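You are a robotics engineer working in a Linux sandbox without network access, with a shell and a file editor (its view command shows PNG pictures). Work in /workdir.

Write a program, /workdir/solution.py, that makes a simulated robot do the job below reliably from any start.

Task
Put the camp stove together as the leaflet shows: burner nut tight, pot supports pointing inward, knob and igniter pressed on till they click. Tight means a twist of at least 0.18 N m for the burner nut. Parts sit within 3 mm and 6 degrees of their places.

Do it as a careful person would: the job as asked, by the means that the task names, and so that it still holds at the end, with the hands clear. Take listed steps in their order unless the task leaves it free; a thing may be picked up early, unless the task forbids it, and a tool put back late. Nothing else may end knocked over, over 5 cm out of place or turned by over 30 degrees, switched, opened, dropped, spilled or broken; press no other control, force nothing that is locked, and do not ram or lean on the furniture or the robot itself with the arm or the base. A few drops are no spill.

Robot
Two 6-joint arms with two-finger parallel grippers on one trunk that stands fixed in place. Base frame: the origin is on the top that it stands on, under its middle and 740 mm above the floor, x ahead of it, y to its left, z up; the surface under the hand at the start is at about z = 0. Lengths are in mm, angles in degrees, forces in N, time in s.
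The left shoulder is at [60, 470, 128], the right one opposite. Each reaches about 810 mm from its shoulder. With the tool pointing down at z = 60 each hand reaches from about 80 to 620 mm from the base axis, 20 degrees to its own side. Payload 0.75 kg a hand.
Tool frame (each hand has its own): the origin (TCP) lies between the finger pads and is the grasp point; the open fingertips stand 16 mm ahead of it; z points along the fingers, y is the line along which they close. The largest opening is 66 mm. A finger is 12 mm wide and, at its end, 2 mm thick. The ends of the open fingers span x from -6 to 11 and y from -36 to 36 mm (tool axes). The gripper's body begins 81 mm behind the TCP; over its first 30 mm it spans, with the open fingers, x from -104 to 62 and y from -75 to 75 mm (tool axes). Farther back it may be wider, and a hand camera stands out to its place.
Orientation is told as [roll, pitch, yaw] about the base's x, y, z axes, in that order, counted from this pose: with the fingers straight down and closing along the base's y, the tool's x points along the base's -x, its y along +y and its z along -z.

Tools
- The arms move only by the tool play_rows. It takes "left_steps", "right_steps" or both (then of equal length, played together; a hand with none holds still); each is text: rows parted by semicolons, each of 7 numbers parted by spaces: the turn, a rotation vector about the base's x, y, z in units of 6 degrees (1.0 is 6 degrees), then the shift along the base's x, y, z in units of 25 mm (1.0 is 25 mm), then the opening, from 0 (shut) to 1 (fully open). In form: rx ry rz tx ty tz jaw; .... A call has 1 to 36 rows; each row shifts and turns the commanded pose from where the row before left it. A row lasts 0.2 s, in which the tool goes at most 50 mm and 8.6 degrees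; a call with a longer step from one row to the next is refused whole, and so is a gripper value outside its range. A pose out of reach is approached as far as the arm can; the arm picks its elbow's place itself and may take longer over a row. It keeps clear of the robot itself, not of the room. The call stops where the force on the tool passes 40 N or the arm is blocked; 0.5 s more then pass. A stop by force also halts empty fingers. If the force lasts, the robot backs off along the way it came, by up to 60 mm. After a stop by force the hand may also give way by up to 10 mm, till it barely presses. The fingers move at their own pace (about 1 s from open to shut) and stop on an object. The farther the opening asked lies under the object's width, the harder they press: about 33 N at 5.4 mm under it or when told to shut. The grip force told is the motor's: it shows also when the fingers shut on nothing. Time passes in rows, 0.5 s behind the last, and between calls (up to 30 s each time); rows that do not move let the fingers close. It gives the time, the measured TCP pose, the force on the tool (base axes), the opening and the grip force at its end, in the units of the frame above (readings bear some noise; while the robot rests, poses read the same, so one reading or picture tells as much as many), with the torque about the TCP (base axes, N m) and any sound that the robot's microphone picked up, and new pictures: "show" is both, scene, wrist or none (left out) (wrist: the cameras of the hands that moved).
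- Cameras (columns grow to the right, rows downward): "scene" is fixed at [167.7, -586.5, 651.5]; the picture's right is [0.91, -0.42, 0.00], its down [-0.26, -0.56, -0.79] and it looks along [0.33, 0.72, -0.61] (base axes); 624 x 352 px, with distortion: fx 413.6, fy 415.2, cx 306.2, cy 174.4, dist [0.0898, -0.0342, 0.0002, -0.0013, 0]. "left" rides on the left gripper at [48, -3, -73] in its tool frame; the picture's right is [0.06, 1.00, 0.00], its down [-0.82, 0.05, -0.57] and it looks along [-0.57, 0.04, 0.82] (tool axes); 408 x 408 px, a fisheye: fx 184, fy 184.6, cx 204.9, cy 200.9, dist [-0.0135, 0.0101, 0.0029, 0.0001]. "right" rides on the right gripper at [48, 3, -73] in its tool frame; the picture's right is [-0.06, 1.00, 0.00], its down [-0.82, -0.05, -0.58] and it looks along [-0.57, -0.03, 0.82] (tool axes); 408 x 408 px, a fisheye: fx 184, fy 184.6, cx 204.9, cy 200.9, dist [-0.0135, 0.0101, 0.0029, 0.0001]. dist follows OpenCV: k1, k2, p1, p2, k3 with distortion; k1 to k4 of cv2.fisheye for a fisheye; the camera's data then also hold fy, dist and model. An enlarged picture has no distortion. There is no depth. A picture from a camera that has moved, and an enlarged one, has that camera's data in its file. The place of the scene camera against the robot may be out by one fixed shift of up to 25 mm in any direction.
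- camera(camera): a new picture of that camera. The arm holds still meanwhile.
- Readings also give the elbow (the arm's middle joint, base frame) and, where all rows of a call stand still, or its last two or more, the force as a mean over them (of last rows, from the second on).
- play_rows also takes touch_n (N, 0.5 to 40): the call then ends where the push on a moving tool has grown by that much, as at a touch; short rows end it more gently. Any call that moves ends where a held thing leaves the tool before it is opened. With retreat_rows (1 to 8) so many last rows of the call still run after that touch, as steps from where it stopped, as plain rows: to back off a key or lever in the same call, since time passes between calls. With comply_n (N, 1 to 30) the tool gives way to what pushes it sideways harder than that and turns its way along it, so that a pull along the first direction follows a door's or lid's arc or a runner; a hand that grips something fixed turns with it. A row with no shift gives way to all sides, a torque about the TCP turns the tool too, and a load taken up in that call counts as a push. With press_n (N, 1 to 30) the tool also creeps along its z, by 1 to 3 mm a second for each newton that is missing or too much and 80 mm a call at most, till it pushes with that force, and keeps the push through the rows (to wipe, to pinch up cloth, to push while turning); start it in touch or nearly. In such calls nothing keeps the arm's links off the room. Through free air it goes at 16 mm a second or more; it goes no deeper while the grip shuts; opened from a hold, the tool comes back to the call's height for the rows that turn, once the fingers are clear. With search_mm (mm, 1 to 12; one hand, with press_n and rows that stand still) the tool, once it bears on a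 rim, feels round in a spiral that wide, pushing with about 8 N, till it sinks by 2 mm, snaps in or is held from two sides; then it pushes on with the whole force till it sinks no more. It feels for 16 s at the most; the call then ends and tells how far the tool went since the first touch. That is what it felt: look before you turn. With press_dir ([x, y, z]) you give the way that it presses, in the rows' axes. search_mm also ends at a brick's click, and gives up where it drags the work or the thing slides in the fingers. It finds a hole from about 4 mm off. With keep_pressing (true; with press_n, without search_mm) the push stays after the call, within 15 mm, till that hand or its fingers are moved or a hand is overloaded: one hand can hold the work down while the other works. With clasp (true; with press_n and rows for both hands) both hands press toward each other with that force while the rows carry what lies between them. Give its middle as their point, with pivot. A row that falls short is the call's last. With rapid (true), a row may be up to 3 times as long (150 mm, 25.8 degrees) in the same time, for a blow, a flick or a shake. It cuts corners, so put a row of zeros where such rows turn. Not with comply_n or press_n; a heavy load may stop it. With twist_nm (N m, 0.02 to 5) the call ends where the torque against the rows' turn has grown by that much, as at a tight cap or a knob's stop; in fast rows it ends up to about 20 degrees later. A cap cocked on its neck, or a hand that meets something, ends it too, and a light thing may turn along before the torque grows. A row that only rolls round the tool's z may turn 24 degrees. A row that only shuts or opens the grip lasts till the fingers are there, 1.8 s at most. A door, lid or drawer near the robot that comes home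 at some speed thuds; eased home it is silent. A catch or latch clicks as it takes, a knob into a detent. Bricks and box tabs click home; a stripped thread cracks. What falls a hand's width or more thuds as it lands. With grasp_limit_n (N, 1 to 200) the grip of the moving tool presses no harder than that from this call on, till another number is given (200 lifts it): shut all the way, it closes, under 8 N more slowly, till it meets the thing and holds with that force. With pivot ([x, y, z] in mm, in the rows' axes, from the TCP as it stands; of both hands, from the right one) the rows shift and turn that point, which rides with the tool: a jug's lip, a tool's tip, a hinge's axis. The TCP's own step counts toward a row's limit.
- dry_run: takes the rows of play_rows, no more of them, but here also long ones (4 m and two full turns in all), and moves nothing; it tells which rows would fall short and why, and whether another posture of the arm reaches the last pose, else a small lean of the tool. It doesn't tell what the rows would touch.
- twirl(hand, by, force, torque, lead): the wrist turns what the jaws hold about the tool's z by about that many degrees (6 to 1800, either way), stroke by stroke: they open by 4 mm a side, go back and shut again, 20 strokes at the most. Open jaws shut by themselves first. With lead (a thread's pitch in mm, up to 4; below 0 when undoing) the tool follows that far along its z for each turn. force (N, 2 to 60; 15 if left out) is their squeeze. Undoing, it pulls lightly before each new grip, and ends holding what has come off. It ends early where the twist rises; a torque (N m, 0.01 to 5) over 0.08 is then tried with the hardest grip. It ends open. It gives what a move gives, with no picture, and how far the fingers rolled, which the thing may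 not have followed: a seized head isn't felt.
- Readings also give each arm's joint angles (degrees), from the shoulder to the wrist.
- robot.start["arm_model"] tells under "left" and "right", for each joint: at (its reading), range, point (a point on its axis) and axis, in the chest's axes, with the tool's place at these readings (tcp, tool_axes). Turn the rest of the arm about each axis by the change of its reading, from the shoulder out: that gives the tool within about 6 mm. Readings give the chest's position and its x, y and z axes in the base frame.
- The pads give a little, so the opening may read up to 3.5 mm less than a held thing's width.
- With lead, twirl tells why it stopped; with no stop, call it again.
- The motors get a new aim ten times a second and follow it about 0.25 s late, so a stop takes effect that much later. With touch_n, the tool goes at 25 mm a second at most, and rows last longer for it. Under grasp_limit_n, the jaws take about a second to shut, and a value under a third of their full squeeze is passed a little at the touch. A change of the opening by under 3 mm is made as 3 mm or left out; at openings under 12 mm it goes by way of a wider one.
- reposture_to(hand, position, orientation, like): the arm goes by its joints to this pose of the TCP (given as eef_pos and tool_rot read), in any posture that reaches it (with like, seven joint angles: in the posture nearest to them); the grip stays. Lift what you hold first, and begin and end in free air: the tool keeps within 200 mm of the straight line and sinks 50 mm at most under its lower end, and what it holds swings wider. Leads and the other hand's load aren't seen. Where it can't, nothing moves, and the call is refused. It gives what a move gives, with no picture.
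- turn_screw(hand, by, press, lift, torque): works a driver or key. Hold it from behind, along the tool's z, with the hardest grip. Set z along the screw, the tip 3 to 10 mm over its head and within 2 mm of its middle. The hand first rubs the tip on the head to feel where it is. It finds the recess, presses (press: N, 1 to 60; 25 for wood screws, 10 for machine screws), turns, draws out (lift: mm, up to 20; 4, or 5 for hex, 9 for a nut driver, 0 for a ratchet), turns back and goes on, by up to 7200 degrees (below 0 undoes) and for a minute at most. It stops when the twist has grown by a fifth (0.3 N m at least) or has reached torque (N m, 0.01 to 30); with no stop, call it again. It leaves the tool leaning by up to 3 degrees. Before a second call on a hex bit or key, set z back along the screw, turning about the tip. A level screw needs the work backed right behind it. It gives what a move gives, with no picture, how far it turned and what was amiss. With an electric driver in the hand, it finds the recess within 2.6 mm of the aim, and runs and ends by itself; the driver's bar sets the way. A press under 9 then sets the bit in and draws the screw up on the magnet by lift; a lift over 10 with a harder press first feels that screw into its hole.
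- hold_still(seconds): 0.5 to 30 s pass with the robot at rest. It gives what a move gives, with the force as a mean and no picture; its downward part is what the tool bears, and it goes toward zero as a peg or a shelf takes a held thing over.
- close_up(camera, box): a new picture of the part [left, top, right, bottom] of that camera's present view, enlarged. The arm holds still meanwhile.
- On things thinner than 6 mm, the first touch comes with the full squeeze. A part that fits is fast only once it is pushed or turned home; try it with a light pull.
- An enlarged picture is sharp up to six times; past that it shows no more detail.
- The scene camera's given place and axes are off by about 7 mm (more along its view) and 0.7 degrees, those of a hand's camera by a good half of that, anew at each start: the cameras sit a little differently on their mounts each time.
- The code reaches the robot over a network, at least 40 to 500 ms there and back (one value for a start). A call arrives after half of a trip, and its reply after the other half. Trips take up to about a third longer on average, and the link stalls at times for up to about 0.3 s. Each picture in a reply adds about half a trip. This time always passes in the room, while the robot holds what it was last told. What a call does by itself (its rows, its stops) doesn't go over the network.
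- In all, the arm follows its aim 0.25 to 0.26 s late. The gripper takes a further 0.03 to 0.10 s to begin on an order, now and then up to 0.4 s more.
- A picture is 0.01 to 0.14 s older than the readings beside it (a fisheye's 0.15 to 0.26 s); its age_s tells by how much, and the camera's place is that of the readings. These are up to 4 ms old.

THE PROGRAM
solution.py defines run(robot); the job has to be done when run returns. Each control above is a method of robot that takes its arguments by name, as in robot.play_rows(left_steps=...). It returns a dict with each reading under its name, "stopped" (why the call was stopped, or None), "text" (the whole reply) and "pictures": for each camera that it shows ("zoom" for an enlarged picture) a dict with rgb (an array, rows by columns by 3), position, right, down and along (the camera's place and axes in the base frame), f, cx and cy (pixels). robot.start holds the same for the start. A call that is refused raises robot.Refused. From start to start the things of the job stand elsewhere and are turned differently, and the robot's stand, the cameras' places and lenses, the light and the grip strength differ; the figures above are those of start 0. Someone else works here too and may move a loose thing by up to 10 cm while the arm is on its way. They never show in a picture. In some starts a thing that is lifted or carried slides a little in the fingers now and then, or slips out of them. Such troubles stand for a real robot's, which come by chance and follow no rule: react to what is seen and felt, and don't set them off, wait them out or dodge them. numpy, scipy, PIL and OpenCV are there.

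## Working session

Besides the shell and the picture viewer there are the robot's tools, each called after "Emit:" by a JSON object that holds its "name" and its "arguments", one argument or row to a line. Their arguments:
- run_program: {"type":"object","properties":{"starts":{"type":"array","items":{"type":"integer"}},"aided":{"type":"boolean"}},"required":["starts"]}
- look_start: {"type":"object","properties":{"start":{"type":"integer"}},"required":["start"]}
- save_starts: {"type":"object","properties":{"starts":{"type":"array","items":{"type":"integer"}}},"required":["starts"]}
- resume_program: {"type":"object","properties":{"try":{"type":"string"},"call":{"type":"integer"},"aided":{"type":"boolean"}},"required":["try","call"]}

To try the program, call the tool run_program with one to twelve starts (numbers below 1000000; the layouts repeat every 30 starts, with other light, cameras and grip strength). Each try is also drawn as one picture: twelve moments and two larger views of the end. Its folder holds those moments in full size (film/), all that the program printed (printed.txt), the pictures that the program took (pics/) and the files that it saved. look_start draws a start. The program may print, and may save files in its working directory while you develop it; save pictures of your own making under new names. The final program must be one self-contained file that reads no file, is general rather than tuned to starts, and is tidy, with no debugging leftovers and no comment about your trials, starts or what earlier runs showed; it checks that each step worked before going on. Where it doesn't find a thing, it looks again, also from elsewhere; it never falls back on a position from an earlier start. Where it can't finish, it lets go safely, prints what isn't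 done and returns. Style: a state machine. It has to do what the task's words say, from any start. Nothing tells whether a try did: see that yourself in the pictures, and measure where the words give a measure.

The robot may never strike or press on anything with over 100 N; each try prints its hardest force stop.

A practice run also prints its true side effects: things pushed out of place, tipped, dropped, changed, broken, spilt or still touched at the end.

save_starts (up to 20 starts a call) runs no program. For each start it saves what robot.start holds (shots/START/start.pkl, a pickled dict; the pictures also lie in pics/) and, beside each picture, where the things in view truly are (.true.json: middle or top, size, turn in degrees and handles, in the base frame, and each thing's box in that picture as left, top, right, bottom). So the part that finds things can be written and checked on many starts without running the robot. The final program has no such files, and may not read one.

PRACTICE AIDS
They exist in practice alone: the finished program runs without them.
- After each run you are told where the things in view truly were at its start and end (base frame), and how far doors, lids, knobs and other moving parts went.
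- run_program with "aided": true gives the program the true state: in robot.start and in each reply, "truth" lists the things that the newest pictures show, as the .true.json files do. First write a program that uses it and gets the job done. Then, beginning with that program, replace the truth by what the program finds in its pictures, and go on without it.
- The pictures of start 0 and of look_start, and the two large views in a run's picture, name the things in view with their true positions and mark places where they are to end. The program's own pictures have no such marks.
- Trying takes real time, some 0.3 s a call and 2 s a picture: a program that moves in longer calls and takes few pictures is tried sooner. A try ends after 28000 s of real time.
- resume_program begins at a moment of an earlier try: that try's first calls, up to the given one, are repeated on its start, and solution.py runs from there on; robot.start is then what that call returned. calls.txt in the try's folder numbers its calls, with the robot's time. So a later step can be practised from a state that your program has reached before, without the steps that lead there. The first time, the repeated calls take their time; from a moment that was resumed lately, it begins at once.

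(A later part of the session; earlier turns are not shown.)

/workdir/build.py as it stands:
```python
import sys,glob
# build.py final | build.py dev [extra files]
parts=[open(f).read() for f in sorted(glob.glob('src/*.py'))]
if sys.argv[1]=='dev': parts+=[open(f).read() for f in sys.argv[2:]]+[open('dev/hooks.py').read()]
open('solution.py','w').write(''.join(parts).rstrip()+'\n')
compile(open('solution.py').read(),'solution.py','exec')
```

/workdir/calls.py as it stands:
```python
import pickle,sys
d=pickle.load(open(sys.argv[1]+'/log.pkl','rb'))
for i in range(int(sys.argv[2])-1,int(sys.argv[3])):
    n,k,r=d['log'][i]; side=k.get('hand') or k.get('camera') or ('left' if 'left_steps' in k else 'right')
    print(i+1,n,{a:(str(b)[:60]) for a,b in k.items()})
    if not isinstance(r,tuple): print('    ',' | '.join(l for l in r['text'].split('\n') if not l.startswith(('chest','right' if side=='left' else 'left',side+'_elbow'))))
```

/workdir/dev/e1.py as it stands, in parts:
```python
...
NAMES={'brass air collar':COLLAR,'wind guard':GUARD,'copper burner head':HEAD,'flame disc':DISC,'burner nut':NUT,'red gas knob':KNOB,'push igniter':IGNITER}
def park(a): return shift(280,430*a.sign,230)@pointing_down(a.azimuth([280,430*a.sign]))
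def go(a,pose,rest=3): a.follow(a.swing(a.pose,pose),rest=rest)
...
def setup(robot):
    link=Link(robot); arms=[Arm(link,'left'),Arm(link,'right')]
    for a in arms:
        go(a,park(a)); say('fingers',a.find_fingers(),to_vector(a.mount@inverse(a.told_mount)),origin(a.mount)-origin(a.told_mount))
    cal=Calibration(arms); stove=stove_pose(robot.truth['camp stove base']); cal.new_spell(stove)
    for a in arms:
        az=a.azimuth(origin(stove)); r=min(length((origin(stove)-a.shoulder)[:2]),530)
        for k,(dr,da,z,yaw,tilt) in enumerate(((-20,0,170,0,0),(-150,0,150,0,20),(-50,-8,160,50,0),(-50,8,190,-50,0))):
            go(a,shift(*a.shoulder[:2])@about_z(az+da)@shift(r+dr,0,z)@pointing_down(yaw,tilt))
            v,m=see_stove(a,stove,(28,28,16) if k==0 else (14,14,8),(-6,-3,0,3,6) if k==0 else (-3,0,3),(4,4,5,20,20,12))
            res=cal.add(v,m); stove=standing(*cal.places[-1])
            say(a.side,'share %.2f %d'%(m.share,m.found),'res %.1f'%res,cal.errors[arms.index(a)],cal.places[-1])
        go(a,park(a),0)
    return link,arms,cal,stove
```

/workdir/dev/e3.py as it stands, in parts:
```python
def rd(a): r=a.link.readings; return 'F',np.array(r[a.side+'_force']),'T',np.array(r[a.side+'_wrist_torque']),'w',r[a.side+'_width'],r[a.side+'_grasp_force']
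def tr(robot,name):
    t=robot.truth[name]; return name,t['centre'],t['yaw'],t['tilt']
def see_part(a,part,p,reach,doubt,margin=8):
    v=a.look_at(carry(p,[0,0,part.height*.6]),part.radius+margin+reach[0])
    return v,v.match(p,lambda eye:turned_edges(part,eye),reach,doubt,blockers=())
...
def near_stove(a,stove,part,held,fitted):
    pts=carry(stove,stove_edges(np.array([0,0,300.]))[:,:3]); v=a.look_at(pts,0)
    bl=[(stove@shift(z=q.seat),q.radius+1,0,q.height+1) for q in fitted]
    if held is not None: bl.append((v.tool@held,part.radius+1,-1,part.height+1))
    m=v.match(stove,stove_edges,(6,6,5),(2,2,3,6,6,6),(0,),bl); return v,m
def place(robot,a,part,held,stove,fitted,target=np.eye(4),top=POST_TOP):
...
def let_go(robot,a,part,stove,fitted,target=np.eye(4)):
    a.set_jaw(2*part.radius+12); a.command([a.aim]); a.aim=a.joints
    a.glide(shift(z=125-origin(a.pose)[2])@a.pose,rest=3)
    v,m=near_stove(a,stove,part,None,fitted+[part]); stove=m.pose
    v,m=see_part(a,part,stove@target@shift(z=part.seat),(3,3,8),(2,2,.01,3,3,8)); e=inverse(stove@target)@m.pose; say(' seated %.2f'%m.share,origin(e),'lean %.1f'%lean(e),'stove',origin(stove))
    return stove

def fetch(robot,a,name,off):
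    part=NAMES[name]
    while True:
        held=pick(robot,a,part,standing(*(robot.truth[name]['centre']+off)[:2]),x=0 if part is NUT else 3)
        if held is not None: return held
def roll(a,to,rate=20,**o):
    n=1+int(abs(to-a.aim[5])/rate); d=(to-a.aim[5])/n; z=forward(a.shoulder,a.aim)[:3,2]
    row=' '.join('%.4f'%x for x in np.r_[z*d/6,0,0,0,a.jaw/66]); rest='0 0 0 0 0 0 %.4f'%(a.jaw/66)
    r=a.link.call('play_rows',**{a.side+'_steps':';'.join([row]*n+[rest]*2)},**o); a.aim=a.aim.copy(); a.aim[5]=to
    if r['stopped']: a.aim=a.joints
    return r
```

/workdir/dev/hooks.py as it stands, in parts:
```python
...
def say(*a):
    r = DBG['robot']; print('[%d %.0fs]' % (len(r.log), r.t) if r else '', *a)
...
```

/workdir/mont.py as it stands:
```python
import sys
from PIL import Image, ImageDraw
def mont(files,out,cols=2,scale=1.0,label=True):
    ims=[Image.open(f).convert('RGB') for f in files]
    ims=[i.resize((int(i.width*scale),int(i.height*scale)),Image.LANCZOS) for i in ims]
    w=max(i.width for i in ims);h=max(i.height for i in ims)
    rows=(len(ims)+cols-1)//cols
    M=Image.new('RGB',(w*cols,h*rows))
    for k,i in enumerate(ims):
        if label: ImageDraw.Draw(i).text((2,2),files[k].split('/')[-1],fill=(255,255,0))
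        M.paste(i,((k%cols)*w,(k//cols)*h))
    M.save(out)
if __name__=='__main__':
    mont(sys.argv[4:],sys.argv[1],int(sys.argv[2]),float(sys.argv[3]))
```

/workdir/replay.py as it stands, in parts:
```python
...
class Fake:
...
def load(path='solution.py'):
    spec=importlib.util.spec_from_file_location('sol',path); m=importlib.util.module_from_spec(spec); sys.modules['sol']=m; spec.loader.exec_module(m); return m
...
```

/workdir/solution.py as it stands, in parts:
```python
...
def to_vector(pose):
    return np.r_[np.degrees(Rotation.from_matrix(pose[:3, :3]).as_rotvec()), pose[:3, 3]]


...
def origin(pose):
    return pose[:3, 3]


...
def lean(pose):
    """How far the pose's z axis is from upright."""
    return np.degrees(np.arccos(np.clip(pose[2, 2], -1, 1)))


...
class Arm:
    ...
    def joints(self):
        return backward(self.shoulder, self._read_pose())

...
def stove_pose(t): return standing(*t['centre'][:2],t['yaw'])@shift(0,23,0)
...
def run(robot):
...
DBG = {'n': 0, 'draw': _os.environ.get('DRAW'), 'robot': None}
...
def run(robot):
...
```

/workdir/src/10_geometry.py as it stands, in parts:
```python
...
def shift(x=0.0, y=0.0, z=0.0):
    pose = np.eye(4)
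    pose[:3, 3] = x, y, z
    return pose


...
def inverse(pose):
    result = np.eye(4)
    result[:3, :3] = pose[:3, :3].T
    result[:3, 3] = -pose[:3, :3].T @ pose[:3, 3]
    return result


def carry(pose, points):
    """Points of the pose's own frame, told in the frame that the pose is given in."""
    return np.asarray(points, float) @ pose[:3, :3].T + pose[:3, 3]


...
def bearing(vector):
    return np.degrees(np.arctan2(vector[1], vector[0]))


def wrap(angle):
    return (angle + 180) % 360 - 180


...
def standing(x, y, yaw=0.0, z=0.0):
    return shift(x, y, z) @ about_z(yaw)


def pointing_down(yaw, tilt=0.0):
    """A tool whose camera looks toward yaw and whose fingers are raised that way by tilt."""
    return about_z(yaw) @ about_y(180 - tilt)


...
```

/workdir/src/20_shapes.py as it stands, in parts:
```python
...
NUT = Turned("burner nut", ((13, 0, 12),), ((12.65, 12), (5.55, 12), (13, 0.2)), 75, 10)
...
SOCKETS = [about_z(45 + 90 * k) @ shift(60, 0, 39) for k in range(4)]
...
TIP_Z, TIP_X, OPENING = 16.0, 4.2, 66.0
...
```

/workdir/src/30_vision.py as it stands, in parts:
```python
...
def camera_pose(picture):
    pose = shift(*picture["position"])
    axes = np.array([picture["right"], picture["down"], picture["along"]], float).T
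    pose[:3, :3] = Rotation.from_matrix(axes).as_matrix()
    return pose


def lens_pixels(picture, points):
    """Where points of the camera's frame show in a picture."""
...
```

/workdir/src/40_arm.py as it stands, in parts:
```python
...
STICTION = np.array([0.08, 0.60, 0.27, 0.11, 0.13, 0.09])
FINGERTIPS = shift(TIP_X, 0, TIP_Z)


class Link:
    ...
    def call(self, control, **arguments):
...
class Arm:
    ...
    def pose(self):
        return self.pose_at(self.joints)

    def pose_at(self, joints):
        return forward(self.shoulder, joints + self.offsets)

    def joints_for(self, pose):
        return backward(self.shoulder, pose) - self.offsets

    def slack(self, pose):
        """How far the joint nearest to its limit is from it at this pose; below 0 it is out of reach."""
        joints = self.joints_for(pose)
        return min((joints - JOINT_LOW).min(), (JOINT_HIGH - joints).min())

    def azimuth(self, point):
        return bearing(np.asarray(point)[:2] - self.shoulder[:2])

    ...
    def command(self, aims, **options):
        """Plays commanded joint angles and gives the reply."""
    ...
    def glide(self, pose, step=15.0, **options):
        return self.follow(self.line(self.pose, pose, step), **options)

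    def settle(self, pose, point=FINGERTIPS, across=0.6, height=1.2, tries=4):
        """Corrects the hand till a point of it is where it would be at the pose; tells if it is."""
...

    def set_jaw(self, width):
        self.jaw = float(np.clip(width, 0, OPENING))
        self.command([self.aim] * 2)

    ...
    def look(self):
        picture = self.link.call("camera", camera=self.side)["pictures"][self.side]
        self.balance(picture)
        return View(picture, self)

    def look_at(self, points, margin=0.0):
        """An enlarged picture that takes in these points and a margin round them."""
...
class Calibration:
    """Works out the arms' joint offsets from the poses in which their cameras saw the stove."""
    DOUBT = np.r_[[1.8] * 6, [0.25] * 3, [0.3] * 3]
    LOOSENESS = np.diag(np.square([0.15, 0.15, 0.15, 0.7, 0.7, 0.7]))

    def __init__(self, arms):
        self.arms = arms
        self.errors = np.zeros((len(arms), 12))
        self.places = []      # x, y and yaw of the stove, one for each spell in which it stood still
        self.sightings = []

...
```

```bash
cd /workdir && sed -n 11,200p runs/008_start11/printed.txt | grep -v "hover\| at \|settled\|lifted\|shut" | cut -c1-200 | head -85
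```

```text
[27 55s] air collar pre 0.85 [247.4  178.23  -0.45]
[31 62s]  in hand 0.93 [ 3.26  0.09 20.18] exp [ 2.91  0.38 20.33] axis [-0. -0. -1.]
[33 65s]  stove 0.93 185 [341.63  -1.24   0.22] [-0.04  0.08] 0.07534779764809788
[35 67s]  near 0.93 187 [ 1.37  1.07 91.89] lean 0.3 stove [341.48  -0.89   0.11] lean 0.1
[37 68s]  near 0.93 191 [-0.71  0.16 88.16] lean 0.2 stove [341.42  -1.25   0.17] lean 0.1
[38 71s]  entered [-0.9   0.16 75.57] F [  5.5 -10.    1.3] T [ 0.18  0.1  -0.01] w 22.0 33.0
[39 75s]  down [-0.2  -1.01 21.41] F [-1.8  1.   5.5] T [0.05 0.   0.04] w 22.0 32.7
[44 80s]  seated 0.65 [-0.38  0.12 20.51] lean 0.4 stove [341.61  -1.12  -0.1 ]
[44 80s] brass air collar [330.0, 0.0, 31.0] -130.0 0 camp stove base [307.0, 0.0, 43.0] -90.0 0
[49 88s] wind guard pre 0.83 [473.26 293.71  -1.56]
[53 94s]  in hand 0.83 [ 2.56  0.06 18.23] exp [ 2.43  0.59 18.39] axis [ 0.    0.01 -1.  ]
[55 98s]  stove 0.93 179 [341.56  -1.25   0.36] [-0.01  0.03] 0.02792255107764834
[57 100s]  near 0.92 171 [-0.05  1.7  90.48] lean 0.2 stove [341.12  -1.06   0.27] lean 0.0
[60 103s]  near 0.92 170 [-0.37 -0.8  88.64] lean 0.4 stove [341.49  -1.25   0.3 ] lean 0.0
[62 104s]  near 0.93 173 [-0.11  0.09 87.69] lean 0.1 stove [341.5   -1.26   0.11] lean 0.0
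[63 107s]  entered [-0.67 -0.44 77.47] F [ 3.  -4.6 -0.8] T [ 0.12  0.14 -0.01] w 56.8 32.9
[64 110s]  down [-0.43 -1.08 42.63] F [ 1.  -1.6  2.6] T [0.22 0.08 0.  ] w 56.8 33.4
[69 114s]  seated 0.89 [-0.26 -0.1  39.4 ] lean 0.6 stove [341.43  -1.16   0.3 ]
[69 114s] wind guard [330.0, 0.0, 47.0] 27.0 0 camp stove base [307.0, 0.0, 43.0] -90.0 0
[74 122s] burner head pre 0.84 [272.45 291.02  -0.47]
[78 129s]  in hand 0.89 [ 1.96  0.1  27.61] exp [ 2.38  0.64 27.46] axis [ 0.  0. -1.]
[80 133s]  stove 0.93 184 [341.6   -1.21   0.13] [0.02 0.04] 0.03836060094541569
[82 135s]  near 0.92 182 [-0.34  0.07 84.74] lean 0.6 stove [341.4   -1.06  -0.03] lean 0.1
[83 137s]  entered [-0.25  0.2  76.38] F [  8.  -14.3  -0.4] T [ 0.2   0.08 -0.01] w 35.4 33.1
[84 140s]  down [ 0.21 -0.67 46.59] F [ 1.2 -3.7  1.5] T [0.19 0.07 0.01] w 35.4 32.6
[89 144s]  seated 0.82 [ 0.43  0.45 42.07] lean 0.1 stove [341.23  -1.11   0.17]
[89 144s] copper burner head [330.0, 0.0, 55.0] 14.0 0 camp stove base [307.0, 0.0, 43.0] -90.0 0
[94 152s] flame disc pre 0.82 [357.24 170.29  -0.52]
[98 159s]  in hand 0.86 [ 2.    0.08 16.59] exp [ 1.85  1.02 15.95] axis [-0.01  0.   -1.  ]
[100 161s]  stove 0.92 182 [341.57  -1.32   0.43] [-0.05  0.03] 0.047231203602611384
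[102 164s]  near 0.92 173 [-1.43  1.34 83.94] lean 0.3 stove [341.32  -1.19  -0.02] lean 0.1
[104 165s]  near 0.92 181 [ 0.31  0.17 90.78] lean 0.0 stove [341.54  -1.03   0.29] lean 0.1
[105 168s]  entered [ 0.41 -0.54 78.1 ] F [  6.8 -11.1   0.3] T [ 0.2   0.07 -0.01] w 44.8 32.0
[106 170s]  down [ 0.45 -0.65 68.93] F [ 0.3 -1.6  1.5] T [ 0.26  0.03 -0.03] w 44.8 32.5
[111 174s]  seated 0.81 [ 0.41  0.12 65.44] lean 0.7 stove [341.42  -1.12  -0.05]
[111 174s] flame disc [330.0, -1.0, 71.0] 38.0 0 camp stove base [307.0, 0.0, 43.0] -90.0 0
[116 181s] burner nut pre 0.88 [421.76 118.26  -0.9 ]
[124 192s]  in hand 0.95 [ 0.31  0.04 17.7 ] exp [ 0.67 -0.28 17.24] axis [-0.    0.01 -1.  ]
[126 195s]  stove 0.92 186 [341.64  -1.21   0.31] [-0.03  0.06] 0.06301497613475866
[128 197s]  near 0.93 198 [-1.    1.41 85.89] lean 0.2 stove [341.61  -1.09   0.17] lean 0.1
[132 201s]  near 0.92 191 [ 0.05 -0.29 90.96] lean 0.0 stove [341.36  -1.13   0.15] lean 0.0
[133 204s]  entered [-0.55 -0.95 81.45] F [ 2.2 -3.2  9.5] T [0.26 0.17 0.02] w 23.8 32.7
[134 205s]  down [-0.36 -0.83 81.55] F [-8.8 12.5  2.9] T [-0.17  0.05 -0.02] w 23.8 33.1
[136 209s] stroke 150.0 [ 1.36  0.9  98.58] F [-1.3  1.3  6.5] T [-0.1   0.18  0.  ] w 23.8 33.3 burner nut [330.0, 0.0, 88.0] 150.0 0 camp stove base [307.0, 0.0, 43.0] -90.0 0
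[140 214s]  nut 0.83 [-0.28  0.01 81.01] tcp [ 1.91 -2.08 91.71]
[147 229s] stroke 149.0 [ 0.75  3.8  99.92] F [  9.4 -14.   -0.7] T [-0.03  0.1   0.08] w 23.8 32.5 burner nut [331.0, -1.0, 87.0] -142.0 0 camp stove base [308.0, -1.0, 43.0] -91.0 0
[151 235s]  nut 0.76 [-0.24 -0.08 80.19] tcp [-0.8  -0.61 99.06]
[158 248s] stroke 150.0 [-0.5   2.15 97.92] F [  8.9 -15.    2.1] T [0.18 0.14 0.02] w 23.8 32.6 burner nut [331.0, -1.0, 86.0] -70.0 0 camp stove base [308.0, -1.0, 43.0] -91.0 0
[162 253s]  nut 0.77 [-0.2  -0.15 79.19] tcp [-0.29 -0.88 94.53]
[166 264s] stroke 149.0 [ 1.55  3.56 97.85] F [ 5.  -8.5  1. ] T [-0.11  0.03  0.04] w 23.8 32.7 burner nut [332.0, -2.0, 85.0] 2.0 0 camp stove base [309.0, -2.0, 43.0] -92.0 0
[170 270s]  nut 0.81 [-0.18 -0.2  78.26] tcp [-0.49 -0.1  97.79]
[176 282s] stroke 149.0 [-0.62  2.76 98.01] F [ 11.  -17.5  -0.3] T [ 0.22 -0.01  0.07] w 23.8 33.1 burner nut [332.0, -2.0, 84.0] 74.0 0 camp stove base [309.0, -1.0, 43.0] -92.0 0
[180 287s]  nut 0.78 [-0.21 -0.21 77.44] tcp [-1.19  0.19 96.63]
[184 297s] stroke 149.0 [ 1.4   4.06 96.89] F [ 11.4 -18.1  -0.6] T [0.16 0.04 0.02] w 23.8 32.9 burner nut [333.0, -3.0, 83.0] 146.0 0 camp stove base [310.0, -2.0, 43.0] -92.0 0
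[188 302s]  nut 0.77 [-0.18 -0.11 76.18] tcp [-0.36 -1.92 94.92]
[195 316s] stroke 150.0 [-0.68  1.25 91.65] F [ 5.1 -7.2  5.1] T [0.03 0.09 0.05] w 24.4 32.7 burner nut [333.0, -3.0, 82.0] -148.0 0 camp stove base [310.0, -2.0, 43.0] -92.0 0
[199 321s]  nut 0.74 [-0.22 -0.06 75.33] tcp [ 4.09 -3.51 90.38]
[205 332s]    <play_rows> stopped in row 20 (left hand): the torque grew by the amount asked; the commanded pose is now the measured one stopped in row 20 (left hand): the torque grew by the amount as
[206 332s] stroke 127.0 [-1.87  2.9  92.35] F [-4.8 10.8 -0.7] T [-0.61 -0.05 -0.09] w 24.0 33.1 burner nut [333.0, -1.0, 81.0] -52.0 0 camp stove base [310.0, -1.0, 43.0] -92.0 0
[210 337s]  nut 0.79 [-0.17 -0.09 74.31] tcp [ 5.83 -5.45 91.26]
[216 344s] tight 0 -144.7 -145.2 F [-0.1 -0.1 -2.8] T [-0.05 -0.03  0.06] w 24.0 32.8 -33.0 -91.0
[218 345s] tight 0 -139.7 -140.4 F [ 1.7 -2.1 -1.1] T [-0.06  0.01  0.09] w 23.8 33.0 -36.0 -91.0
[220 347s] tight 0 -134.7 -135.4 F [-6.8 12.  -8. ] T [-0.14 -0.17  0.1 ] w 23.8 33.0 -40.0 -91.0
[222 348s] tight 0 -129.7 -130.2 F [ 0.2 -1.1 -3.6] T [0.08 0.   0.06] w 23.6 33.1 -44.0 -91.0
[224 350s] tight 0 -124.7 -125.4 F [-0.4  0.1 -2.9] T [-0.06 -0.02  0.14] w 23.6 33.2 -48.0 -91.0
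[226 351s] tight 0 -119.7 -120.5 F [-0.6 -0.1 -2.6] T [-0.09 -0.05  0.1 ] w 23.8 33.0 -53.0 -91.0
[228 353s] tight 0 -114.7 -115.7 F [-5.2  8.6 -6.1] T [-0.18 -0.12  0.15] w 23.8 32.6 -57.0 -91.0
[230 354s] tight 0 -109.7 -110.9 F [-6.   8.1 -6.7] T [-0.17 -0.16  0.15] w 23.8 32.9 -58.0 -91.0
[232 356s] tight 0 -104.7 -105.6 F [-4.4  5.1 -2.3] T [-0.03 -0.18  0.15] w 23.8 32.9 -62.0 -94.0
[235 359s] tight 15 -99.7 -100.6 F [ 0.  -1.8 11.4] T [0.36 0.2  0.15] w 23.6 32.7 -63.0 -94.0
[237 360s] tight 15 -94.7 -93.8 F [-6.7  7.4  4.8] T [ 0.23  0.07 -0.05] w 21.0 32.7 -62.0 -94.0
[239 362s] tight 15 -89.7 -89.8 F [-6.2  6.4  5.9] T [0.13 0.   0.07] w 20.4 32.4 -62.0 -94.0
[241 363s] tight 15 -84.7 -85.2 F [-12.   16.7  -0.8] T [-0.19 -0.04  0.15] w 19.8 33.1 -62.0 -94.0
[243 365s] tight 15 -79.7 -81.4 F [-10.6  15.7   1.4] T [-0.02 -0.07  0.37] w 19.8 32.8 -66.0 -94.0
[245 366s] tight 15 -74.7 -76.6 F [-11.   15.7  -0.2] T [-0.05 -0.05  0.4 ] w 19.8 33.4 -70.0 -95.0
[247 368s] tight 15 -69.7 -71.9 F [-11.9  16.7  -0.2] T [-0.06 -0.07  0.37] w 19.8 33.0 -74.0 -96.0
[249 369s] tight 15 -64.7 -64.9 F [-10.3  13.7   2.7] T [-0.11 -0.03  0.14] w 18.4 32.7 -77.0 -97.0
[251 371s] tight 15 -59.7 -60.0 F [-11.9  17.3   0.3] T [-0.4  -0.01  0.12] w 15.6 32.9 -78.0 -98.0
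[253 372s] undo -63.7 -61.8 F [-11.9  17.1  -0.3] T [-0.11 -0.08 -0.2 ] w 15.2 32.8 -78.0 -98.0
[255 374s] undo -67.7 -65.7 F [-3.2  2.8  6.5] T [ 0.22  0.19 -0.28] w 15.0 32.4 -76.0 -98.0
[257 375s] undo -71.7 -69.9 F [-3.   3.4  4.3] T [ 0.22  0.11 -0.19] w 15.0 33.4 -72.0 -98.0
[258 377s]    <play_rows> stopped in row 3 (left hand): the held thing left the tool; the commanded pose is now the measured one stopped in row 3 (left hand): the held thing left the tool; the command
[259 377s] undo -74.9 -74.9 F [-4.4  7.5 -2.2] T [-0.19 -0.08  0.03] w 0.0 25.0 -71.0 -98.0
[261 378s] undo -78.9 -78.7 F [ 3.7 -4.5  2.2] T [ 0.18  0.05 -0.01] w 0.0 25.2 -71.0 -98.0
[263 380s] undo -82.9 -82.5 F [-3.5  5.7 -1.9] T [-0.19 -0.07 -0.01] w 0.0 25.2 -71.0 -98.0
```

```bash
cd /workdir && python3 replay.py runs/008_start9 own >/dev/null; ls t/dbg | tail -9; python3 mont.py t/m.png 3 0.5 $(ls t/dbg/* | tail -7 | head -4) $(ls t/dbg/* | tail -1)
```

```text
0019_009.jpg
0021_010.jpg
0024_011.jpg
0035_012.jpg
0037_013.jpg
0045_014.jpg
0047_015.jpg
0049_016.jpg
0056_017.jpg
```

View /workdir/t/m.png

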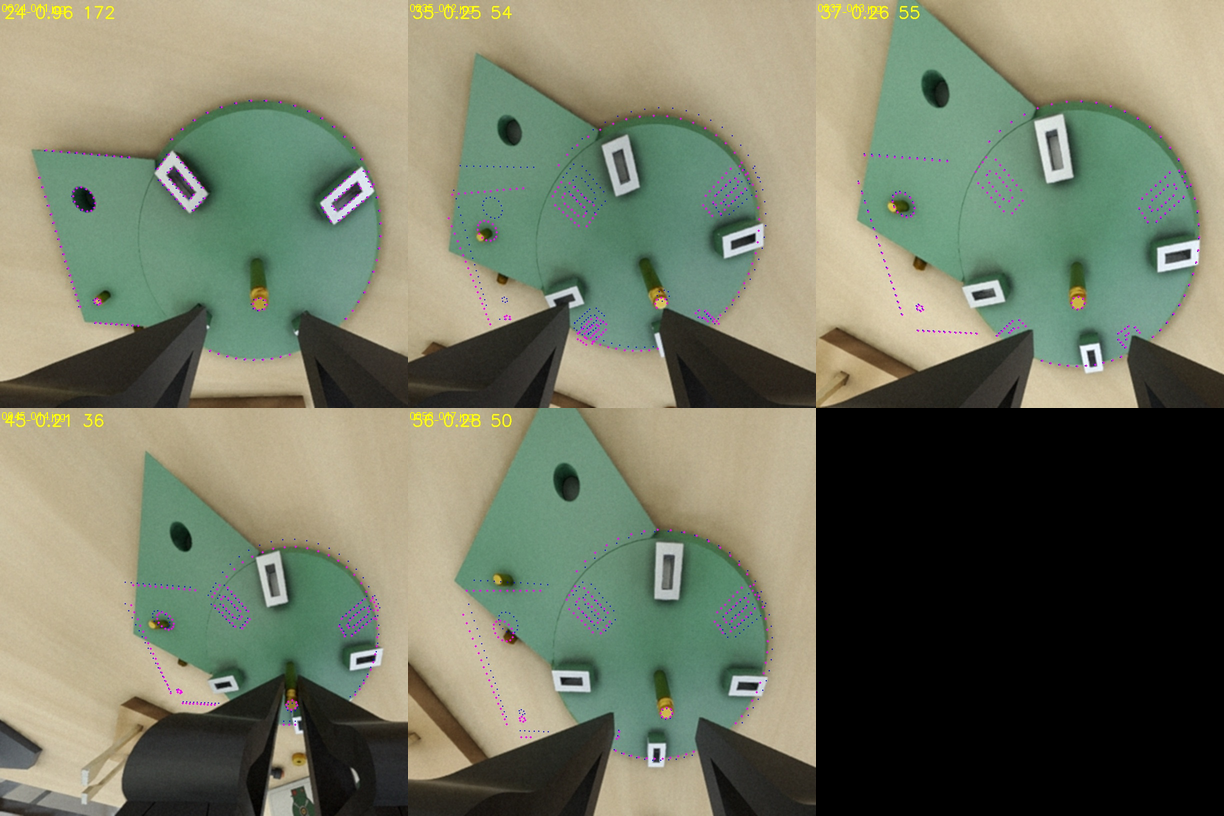

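```bash
cd /workdir
cat > an6.py <<'EOF'
import os,sys,numpy as np,replay
os.environ['REPLAY']='1'
m=replay.load('runs/008_start11/solution.py'); ns=m.near_stove
def hook(a,*x):
    v,r=ns(a,*x); n=len(m.DBG['robot'].log)
    if n>120: print(n,'roll %.0f'%a.joints[5],'stove',m.origin(r.pose),m.to_vector(r.pose)[:3],'%.2f'%r.share,m.origin(m.stove_pose(m.DBG['robot'].truth['camp stove base'])),'tcp',m.origin(a.pose),'q',a.joints,'lean %.1f'%(180-m.lean(a.pose)))
    return v,r
m.near_stove=hook; m.say=lambda *a:None
try: m.run(replay.Fake('runs/008_start11'))
except replay.End: pass
EOF
python3 an6.py; python3 calls.py runs/008_start11 171 179 | cut -c1-330
```

```text
126 roll -1 stove [341.64  -1.21   0.31] [ -0.03   0.06 -90.21] 0.92 [330.   0.   0.] tcp [340.3   -3.51 130.92] q [-59.04  43.41  41.16  -0.38  98.42  -1.5 ] lean 0.4
128 roll -2 stove [341.61  -1.09   0.17] [ -0.02   0.06 -90.25] 0.93 [330.   0.   0.] tcp [343.15  -0.48 103.77] q [-58.62  42.97  47.15  -0.39  93.17  -1.54] lean 0.3
132 roll -2 stove [341.36  -1.13   0.15] [ -0.02   0.04 -90.22] 0.92 [330.   0.   0.] tcp [341.11  -1.52 108.81] q [-58.9   42.7   46.68  -0.28  93.71  -1.52] lean 0.5
139 roll -150 stove [340.86  -3.74  -0.03] [ -0.19   0.14 -90.12] 0.93 [330.   0.   0.] tcp [339.12  -5.6   91.69] q [ -58.65   47.69   40.78   -2.07   98.07 -149.73] lean 3.5
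150 roll -150 stove [341.63  -4.87  -0.  ] [ -0.3    0.12 -90.92] 0.97 [331.   -1.4   0. ] tcp [341.5   -3.87  99.05] q [ -58.75   43.54   47.02   -0.93   92.64 -150.12] lean 0.3
161 roll -150 stove [341.91  -4.53   0.03] [ -0.2    0.13 -90.86] 0.97 [331.   -1.4   0. ] tcp [341.39  -4.15  94.56] q [ -58.75   44.09   46.86   -1.02   92.66 -149.72] lean 0.5
169 roll -150 stove [342.94  -6.06  -0.2 ] [ -0.28   0.1  -91.84] 0.97 [331.99  -2.8    0.  ] tcp [343.27  -5.39  97.59] q [ -58.84   44.65   45.24   -0.47   93.64 -149.51] lean 0.3
179 roll -150 stove [343.23  -5.36  -0.18] [ -0.23   0.1  -91.83] 0.97 [331.99  -1.8    0.  ] tcp [343.82  -4.04  96.44] q [ -58.55   44.56   45.64   -0.96   93.5  -149.64] lean 0.5
187 roll -150 stove [344.28  -6.3   -0.01] [ -0.23   0.14 -92.46] 0.97 [332.99  -2.8    0.  ] tcp [342.76  -5.77  94.91] q [ -58.83   44.54   45.97   -0.69   92.9  -150.  ] lean 0.1
198 roll -149 stove [344.25  -6.04  -0.  ] [ -0.11   0.1  -92.43] 0.94 [332.99  -2.8    0.  ] tcp [340.78  -9.98  90.39] q [ -59.06   45.37   45.29   -1.15   92.7  -149.44] lean 0.5
209 roll -151 stove [344.01  -4.97  -0.  ] [ -0.15   0.13 -91.7 ] 0.93 [332.99  -1.8    0.  ] tcp [338.67 -10.61  91.28] q [ -59.53   48.4    39.5    -0.45   97.99 -150.51] lean 2.6
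273 roll -95 stove [350.97  -2.07   0.24] [ -1.86   1.53 -92.11] 0.21 [341.78  -8.2    0.  ] tcp [335.44 -11.59 122.45] q [-59.15  45.97  38.06  -2.47  99.77 -95.22] lean 1.8
cpu 11 s
171 play_rows {'left_steps': '-0.0186 0.0165 -0.0654 0.0148 -0.0461 -0.1248 0.5455;0.0000 '}
     time_s: 271.5 | left_eef_pos: [337.9, 5.1, 97.5] | left_tool_rot: [2.3, -2.5, 90.6] | left_force: [7.2, -12.9, 0.7] | left_mean force: [6.18, -10.01, 0.94] | left_wrist_torque: [0.25, 0.08, 0.01] | left_width: 35.8 | left_grasp_force: 0.0 | left_joint angles: [58.9, 44.6, 0.0, 45.9, 0.8, 92.8, 149.5] | left joints allow a t
172 play_rows {'left_steps': '-0.0455 -0.0303 -0.0005 0.0304 -0.0274 0.1923 0.5455;0.0000 '}
     time_s: 272.7 | left_eef_pos: [338.3, 4.3, 99.8] | left_tool_rot: [2.2, -2.3, 90.6] | left_force: [-0.1, -1.0, -3.8] | left_mean force: [0.59, -1.83, -3.22] | left_wrist_torque: [-0.15, -0.12, 0.01] | left_width: 35.8 | left_grasp_force: 0.0 | left_joint angles: [58.9, 44.6, 0.0, 45.5, 0.8, 93.0, 149.5] | left joints allow 
173 play_rows {'left_steps': '0.1045 0.0576 0.0009 -0.0436 0.1002 -0.1207 0.5455;0.0000 0.'}
     time_s: 273.9 | left_eef_pos: [338.1, 5.9, 99.9] | left_tool_rot: [2.2, -2.6, 90.6] | left_force: [6.6, -10.6, 0.6] | left_mean force: [4.91, -7.87, -0.71] | left_wrist_torque: [-0.01, -0.05, 0.01] | left_width: 35.8 | left_grasp_force: 0.1 | left_joint angles: [58.9, 44.5, 0.0, 45.6, 0.6, 93.2, 149.5] | left joints allow a
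174 play_rows {'left_steps': '0.0000 0.0000 0.0000 0.0000 0.0000 0.0000 0.0000;0.0000 0.00'}
     time_s: 275.1 | left_eef_pos: [338.1, 5.8, 100.0] | left_tool_rot: [2.2, -2.6, 90.5] | left_force: [7.9, -13.5, 0.7] | left_mean force: [7.53, -12.43, 0.01] | left_wrist_torque: [0.16, 0.06, -0.01] | left_width: 24.6 | left_grasp_force: 33.1 | left_joint angles: [58.9, 44.5, 0.0, 45.6, 0.6, 93.2, 149.4] | left joints allow 
175 play_rows {'left_steps': '-0.1004 0.1051 -2.6236 0.0000 0.0000 0.0000 0.0000;-0.1004 0', 'twist_nm': '0.08'}
     time_s: 282.2 | left_eef_pos: [341.4, 6.0, 100.3] | left_tool_rot: [-2.9, -2.7, 151.6] | left_force: [11.0, -17.5, -0.3] | left_mean force: [10.75, -17.34, 1.24] | left_wrist_torque: [0.22, -0.01, 0.07] | left_width: 23.8 | left_grasp_force: 33.1 | left_joint angles: [59.2, 45.5, 0.0, 43.8, -1.2, 94.5, -149.4] | left joints
176 camera {'camera': 'left'}
     taken
177 play_rows {'left_steps': '0.0000 0.0000 0.0000 0.0000 0.0000 0.0000 0.5455;0.0000 0.00'}
     time_s: 283.6 | left_eef_pos: [338.9, 6.8, 100.7] | left_tool_rot: [-3.2, -3.2, 151.3] | left_force: [2.1, -2.4, -1.2] | left_mean force: [3.62, -5.82, -1.0] | left_wrist_torque: [-0.17, -0.09, -0.03] | left_width: 35.8 | left_grasp_force: 0.0 | left_joint angles: [59.3, 45.5, 0.0, 43.8, -1.2, 95.1, -149.5] | left joints al
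178 play_rows {'left_steps': '0.1365 -0.1429 3.5660 0.0000 0.0000 0.0000 0.5455;0.1365 -0.'}
     time_s: 287.4 | left_eef_pos: [339.0, 7.2, 99.0] | left_tool_rot: [2.7, -2.7, 91.0] | left_force: [5.9, -9.1, 0.1] | left_mean force: [6.53, -10.59, 0.06] | left_wrist_torque: [-0.01, 0.09, -0.01] | left_width: 35.8 | left_grasp_force: 0.1 | left_joint angles: [58.6, 44.7, 0.0, 45.6, 1.0, 93.4, 149.7] | left joints allow a 
179 close_up {'camera': 'left', 'box': '[115, 47, 341, 216]'}
     1.07 times; it has an f, cx and cy of its own
```

```bash
cd /workdir
ls runs/005_start11/pics/*zoom.png | wc -l; python3 mont.py t/m.png 8 0.5 $(ls runs/005_start11/pics/*zoom.png | head -48)
```

```text
15
```

View /workdir/t/m.png

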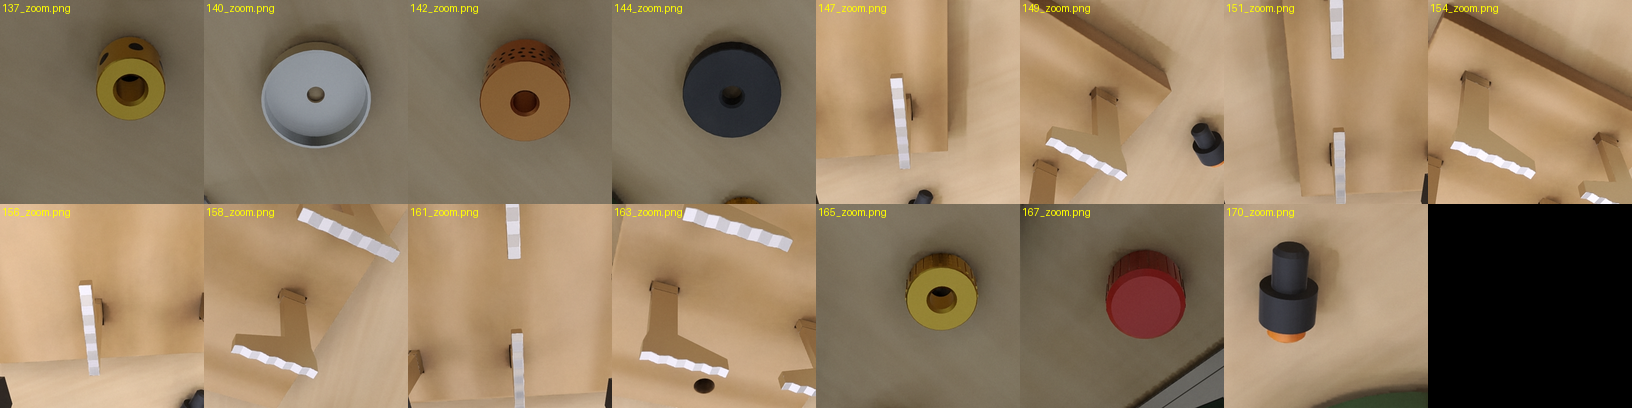

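```bash
cd /workdir && python3 - <<'EOF'
s=open('src/40_arm.py').read()
s=s.replace("FINGERTIPS = shift(TIP_X, 0, TIP_Z)\n","STIFFNESS = np.radians([43e3, 265e3, 227e3, 10e3, 37e3, 10.4e3])   # N mm for a degree of lead\nFINGERTIPS = shift(TIP_X, 0, TIP_Z)\n")
s=s.replace('''    def set_jaw(self, width):''','''    def strain(self, joints, point, force):
        """The lead that makes the joints push straight down with this force at a point of the tool."""
        heights = [origin(self.pose_at(joints + nudge) @ point)[2] for nudge in np.vstack([np.zeros(6), 1e-3 * np.eye(6)])]
        return -force * (np.array(heights[1:]) - heights[0]) / np.radians(1e-3) / STIFFNESS

    def press(self, pose, point, force, rows=6):
        """Moves toward the pose while a downward push at a point of the tool grows to this force."""
        first, last = self.joints, self.joints_for(pose)
        strain = self.strain(last, point, force)
        lead = strain + STICTION * np.clip(strain / STICTION * 3, -1, 1)
        start = self.aim
        return self.command([start + (last + lead - start) * min(1, k / rows) for k in range(1, rows + 3)])

    def relax(self):
        self.command([self.joints] * 2)

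    def set_jaw(self, width):''')
s=s.replace("DOUBT = np.r_[[1.8] * 6, [0.25] * 3, [0.3] * 3]","DOUBT = np.r_[[1.8] * 6, [0.25] * 3, 3, 3, 0.3]")
open('src/40_arm.py','w').write(s)
s=open('dev/e1.py').read()
s=s.replace("((-20,0,170,0,0),(-150,0,150,0,20),(-50,-8,160,50,0),(-50,8,190,-50,0))","((-20,0,170,0,0),(-150,0,150,0,20),(-20,-3,150,110,0),(-20,3,150,-110,0))")
open('dev/e1.py','w').write(s)
s=open('dev/e3.py').read()
s=s.replace("a.set_jaw(2*part.radius+12); a.command([a.aim]); a.aim=a.joints","a.relax(); a.set_jaw(2*part.radius+12)")
open('dev/e3.py','w').write(s)
EOF
cat > dev/e5.py <<'EOF'
def scene_zoom(link,P,half):
    p=link.robot.start['pictures']['scene']; u=lens_pixels(p,carry(inverse(camera_pose(p)),P)); 
    link.call('close_up',camera='scene',box=[int(max(0,u[0]-half*1.77)),int(max(0,u[1]-half)),int(min(624,u[0]+half*1.77)),int(min(352,u[1]+half))])
def nut(robot,a,stove,fitted):
    name='burner nut'; part=NUT; link=a.link
    for k in range(12):
        r=roll(a,150,18,twist_nm=.08); a.look(); say('stroke',a.joints[5].round(),origin(inverse(stove)@a.pose),*rd(a),*tr(robot,name)[1:],*tr(robot,'camp stove base')[1:])
        stop=r['stopped']; a.set_jaw(36); roll(a,-150,22)
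        v,m=near_stove(a,stove,None,None,fitted+[NUT]); stove=m.pose
        v,m=see_part(a,part,stove@shift(z=78),(3,3,5),(2,2,.01,3,3,8)); e=inverse(stove)@m.pose; say(' nut %.2f'%m.share,origin(e),'tcp',origin(inverse(stove)@a.pose))
        T=shift(*origin(stove))@shift(z=origin(e)[2]+12-10+16)@pointing_down(bearing(-a.pose[:3,0])); say(' settle',a.settle(T,np.eye(4),.9,1.5),origin(inverse(stove)@a.pose))
        a.set_jaw(0)
        if stop or origin(e)[2]<75: break
    a.press(a.pose,shift(z=10),15); say('pressed',origin(inverse(stove)@a.pose),*rd(a))
    for k in range(26):
        roll(a,a.aim[5]+6,3); a.look(); say('tight %.1f lag %.2f'%(a.aim[5],a.aim[5]-a.joints[5]),origin(inverse(stove)@a.pose),*rd(a),robot.truth[name]['yaw'],robot.truth['camp stove base']['yaw'])
        if abs(link.readings[a.side+'_wrist_torque'][2])>.6: break
    for k in range(10):
        roll(a,a.aim[5]-4,3); a.look(); say('undo %.1f lag %.2f'%(a.aim[5],a.aim[5]-a.joints[5]),*rd(a),robot.truth[name]['yaw'],robot.truth['camp stove base']['yaw'])
    return stove
def support_pics(robot,a,off):
    link=a.link; a.look()
    t=min([t for t in robot.truth_list if t['name']=='pot support'],key=lambda t:abs(wrap(t['yaw']+180-a.azimuth(t['centre'])))+t['centre'][0]*.01)
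    S=shift(*off)@standing(*t['centre'][:2],t['yaw'],80)
    G=S@shift(10,0,-14)@pointing_down(180)@shift(-3,0,-TIP_Z)
    a.jaw=30; go(a,shift(z=60)@G,3); a.look_at(origin(S),50); a.glide(shift(z=22)@G,rest=3); a.look_at(origin(S),40); a.glide(G,step=6,rest=2); a.settle(G); a.set_jaw(0); say('shut',*rd(a)); a.look_at(origin(S),40)
    held=inverse(a.pose)@S; a.glide(shift(z=90)@a.pose,step=6,rest=3,touching=True); say('lifted',*rd(a)); a.look_at(carry(a.pose@held,[0,0,-30]),45)
    eye=np.array(robot.start['pictures']['scene']['position'])
    P=np.array([330,-190,160.]); b=bearing(P-eye)
    for yaw in (b-90,b):
        go(a,shift(*P)@pointing_down(yaw),4); scene_zoom(link,P-[0,0,35],35); scene_zoom(link,P+[0,0,70],85); say('pic',a.pose)
    return held
def run(robot):
    link,arms,cal,stove=setup(robot)
    off=np.r_[origin(stove)[:2]-origin(stove_pose(robot.truth['camp stove base']))[:2],0]
    fitted=[]; a=arms[0]
    if robot.truth['slotted wooden block']['centre'][1]==-272:
      for name,part in list(NAMES.items())[:5]:
        held=fetch(robot,a,name,off)
        stove,tool=place(robot,a,part,held,stove,fitted)
        if part is NUT: a.press(a.pose,held,2); stove=nut(robot,a,stove,fitted)
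        else: a.press(tool(stove,part.seat),held,3); say(' pressed',origin(inverse(stove)@a.pose@held),*rd(a))
        stove=let_go(robot,a,part,stove,fitted); fitted.append(part); say(*tr(robot,name),*tr(robot,'camp stove base'))
      go(a,park(a))
    a=arms[1]; held=support_pics(robot,a,off)
    for k in range(4):
        L=stove@SOCKETS[k]@shift(-10,0,74+8); T=L@inverse(held)
        if a.slack(T)>0: go(a,shift(z=20)@T,0); a.glide(T,rest=3); a.look_at(carry(a.pose@held,[0,0,-40]),45); near_stove(a,stove,None,None,fitted); a.glide(shift(z=20)@T,rest=0)
EOF
python3 build.py dev dev/e1.py dev/e3.py dev/e5.py
```

```text
(no output)
```

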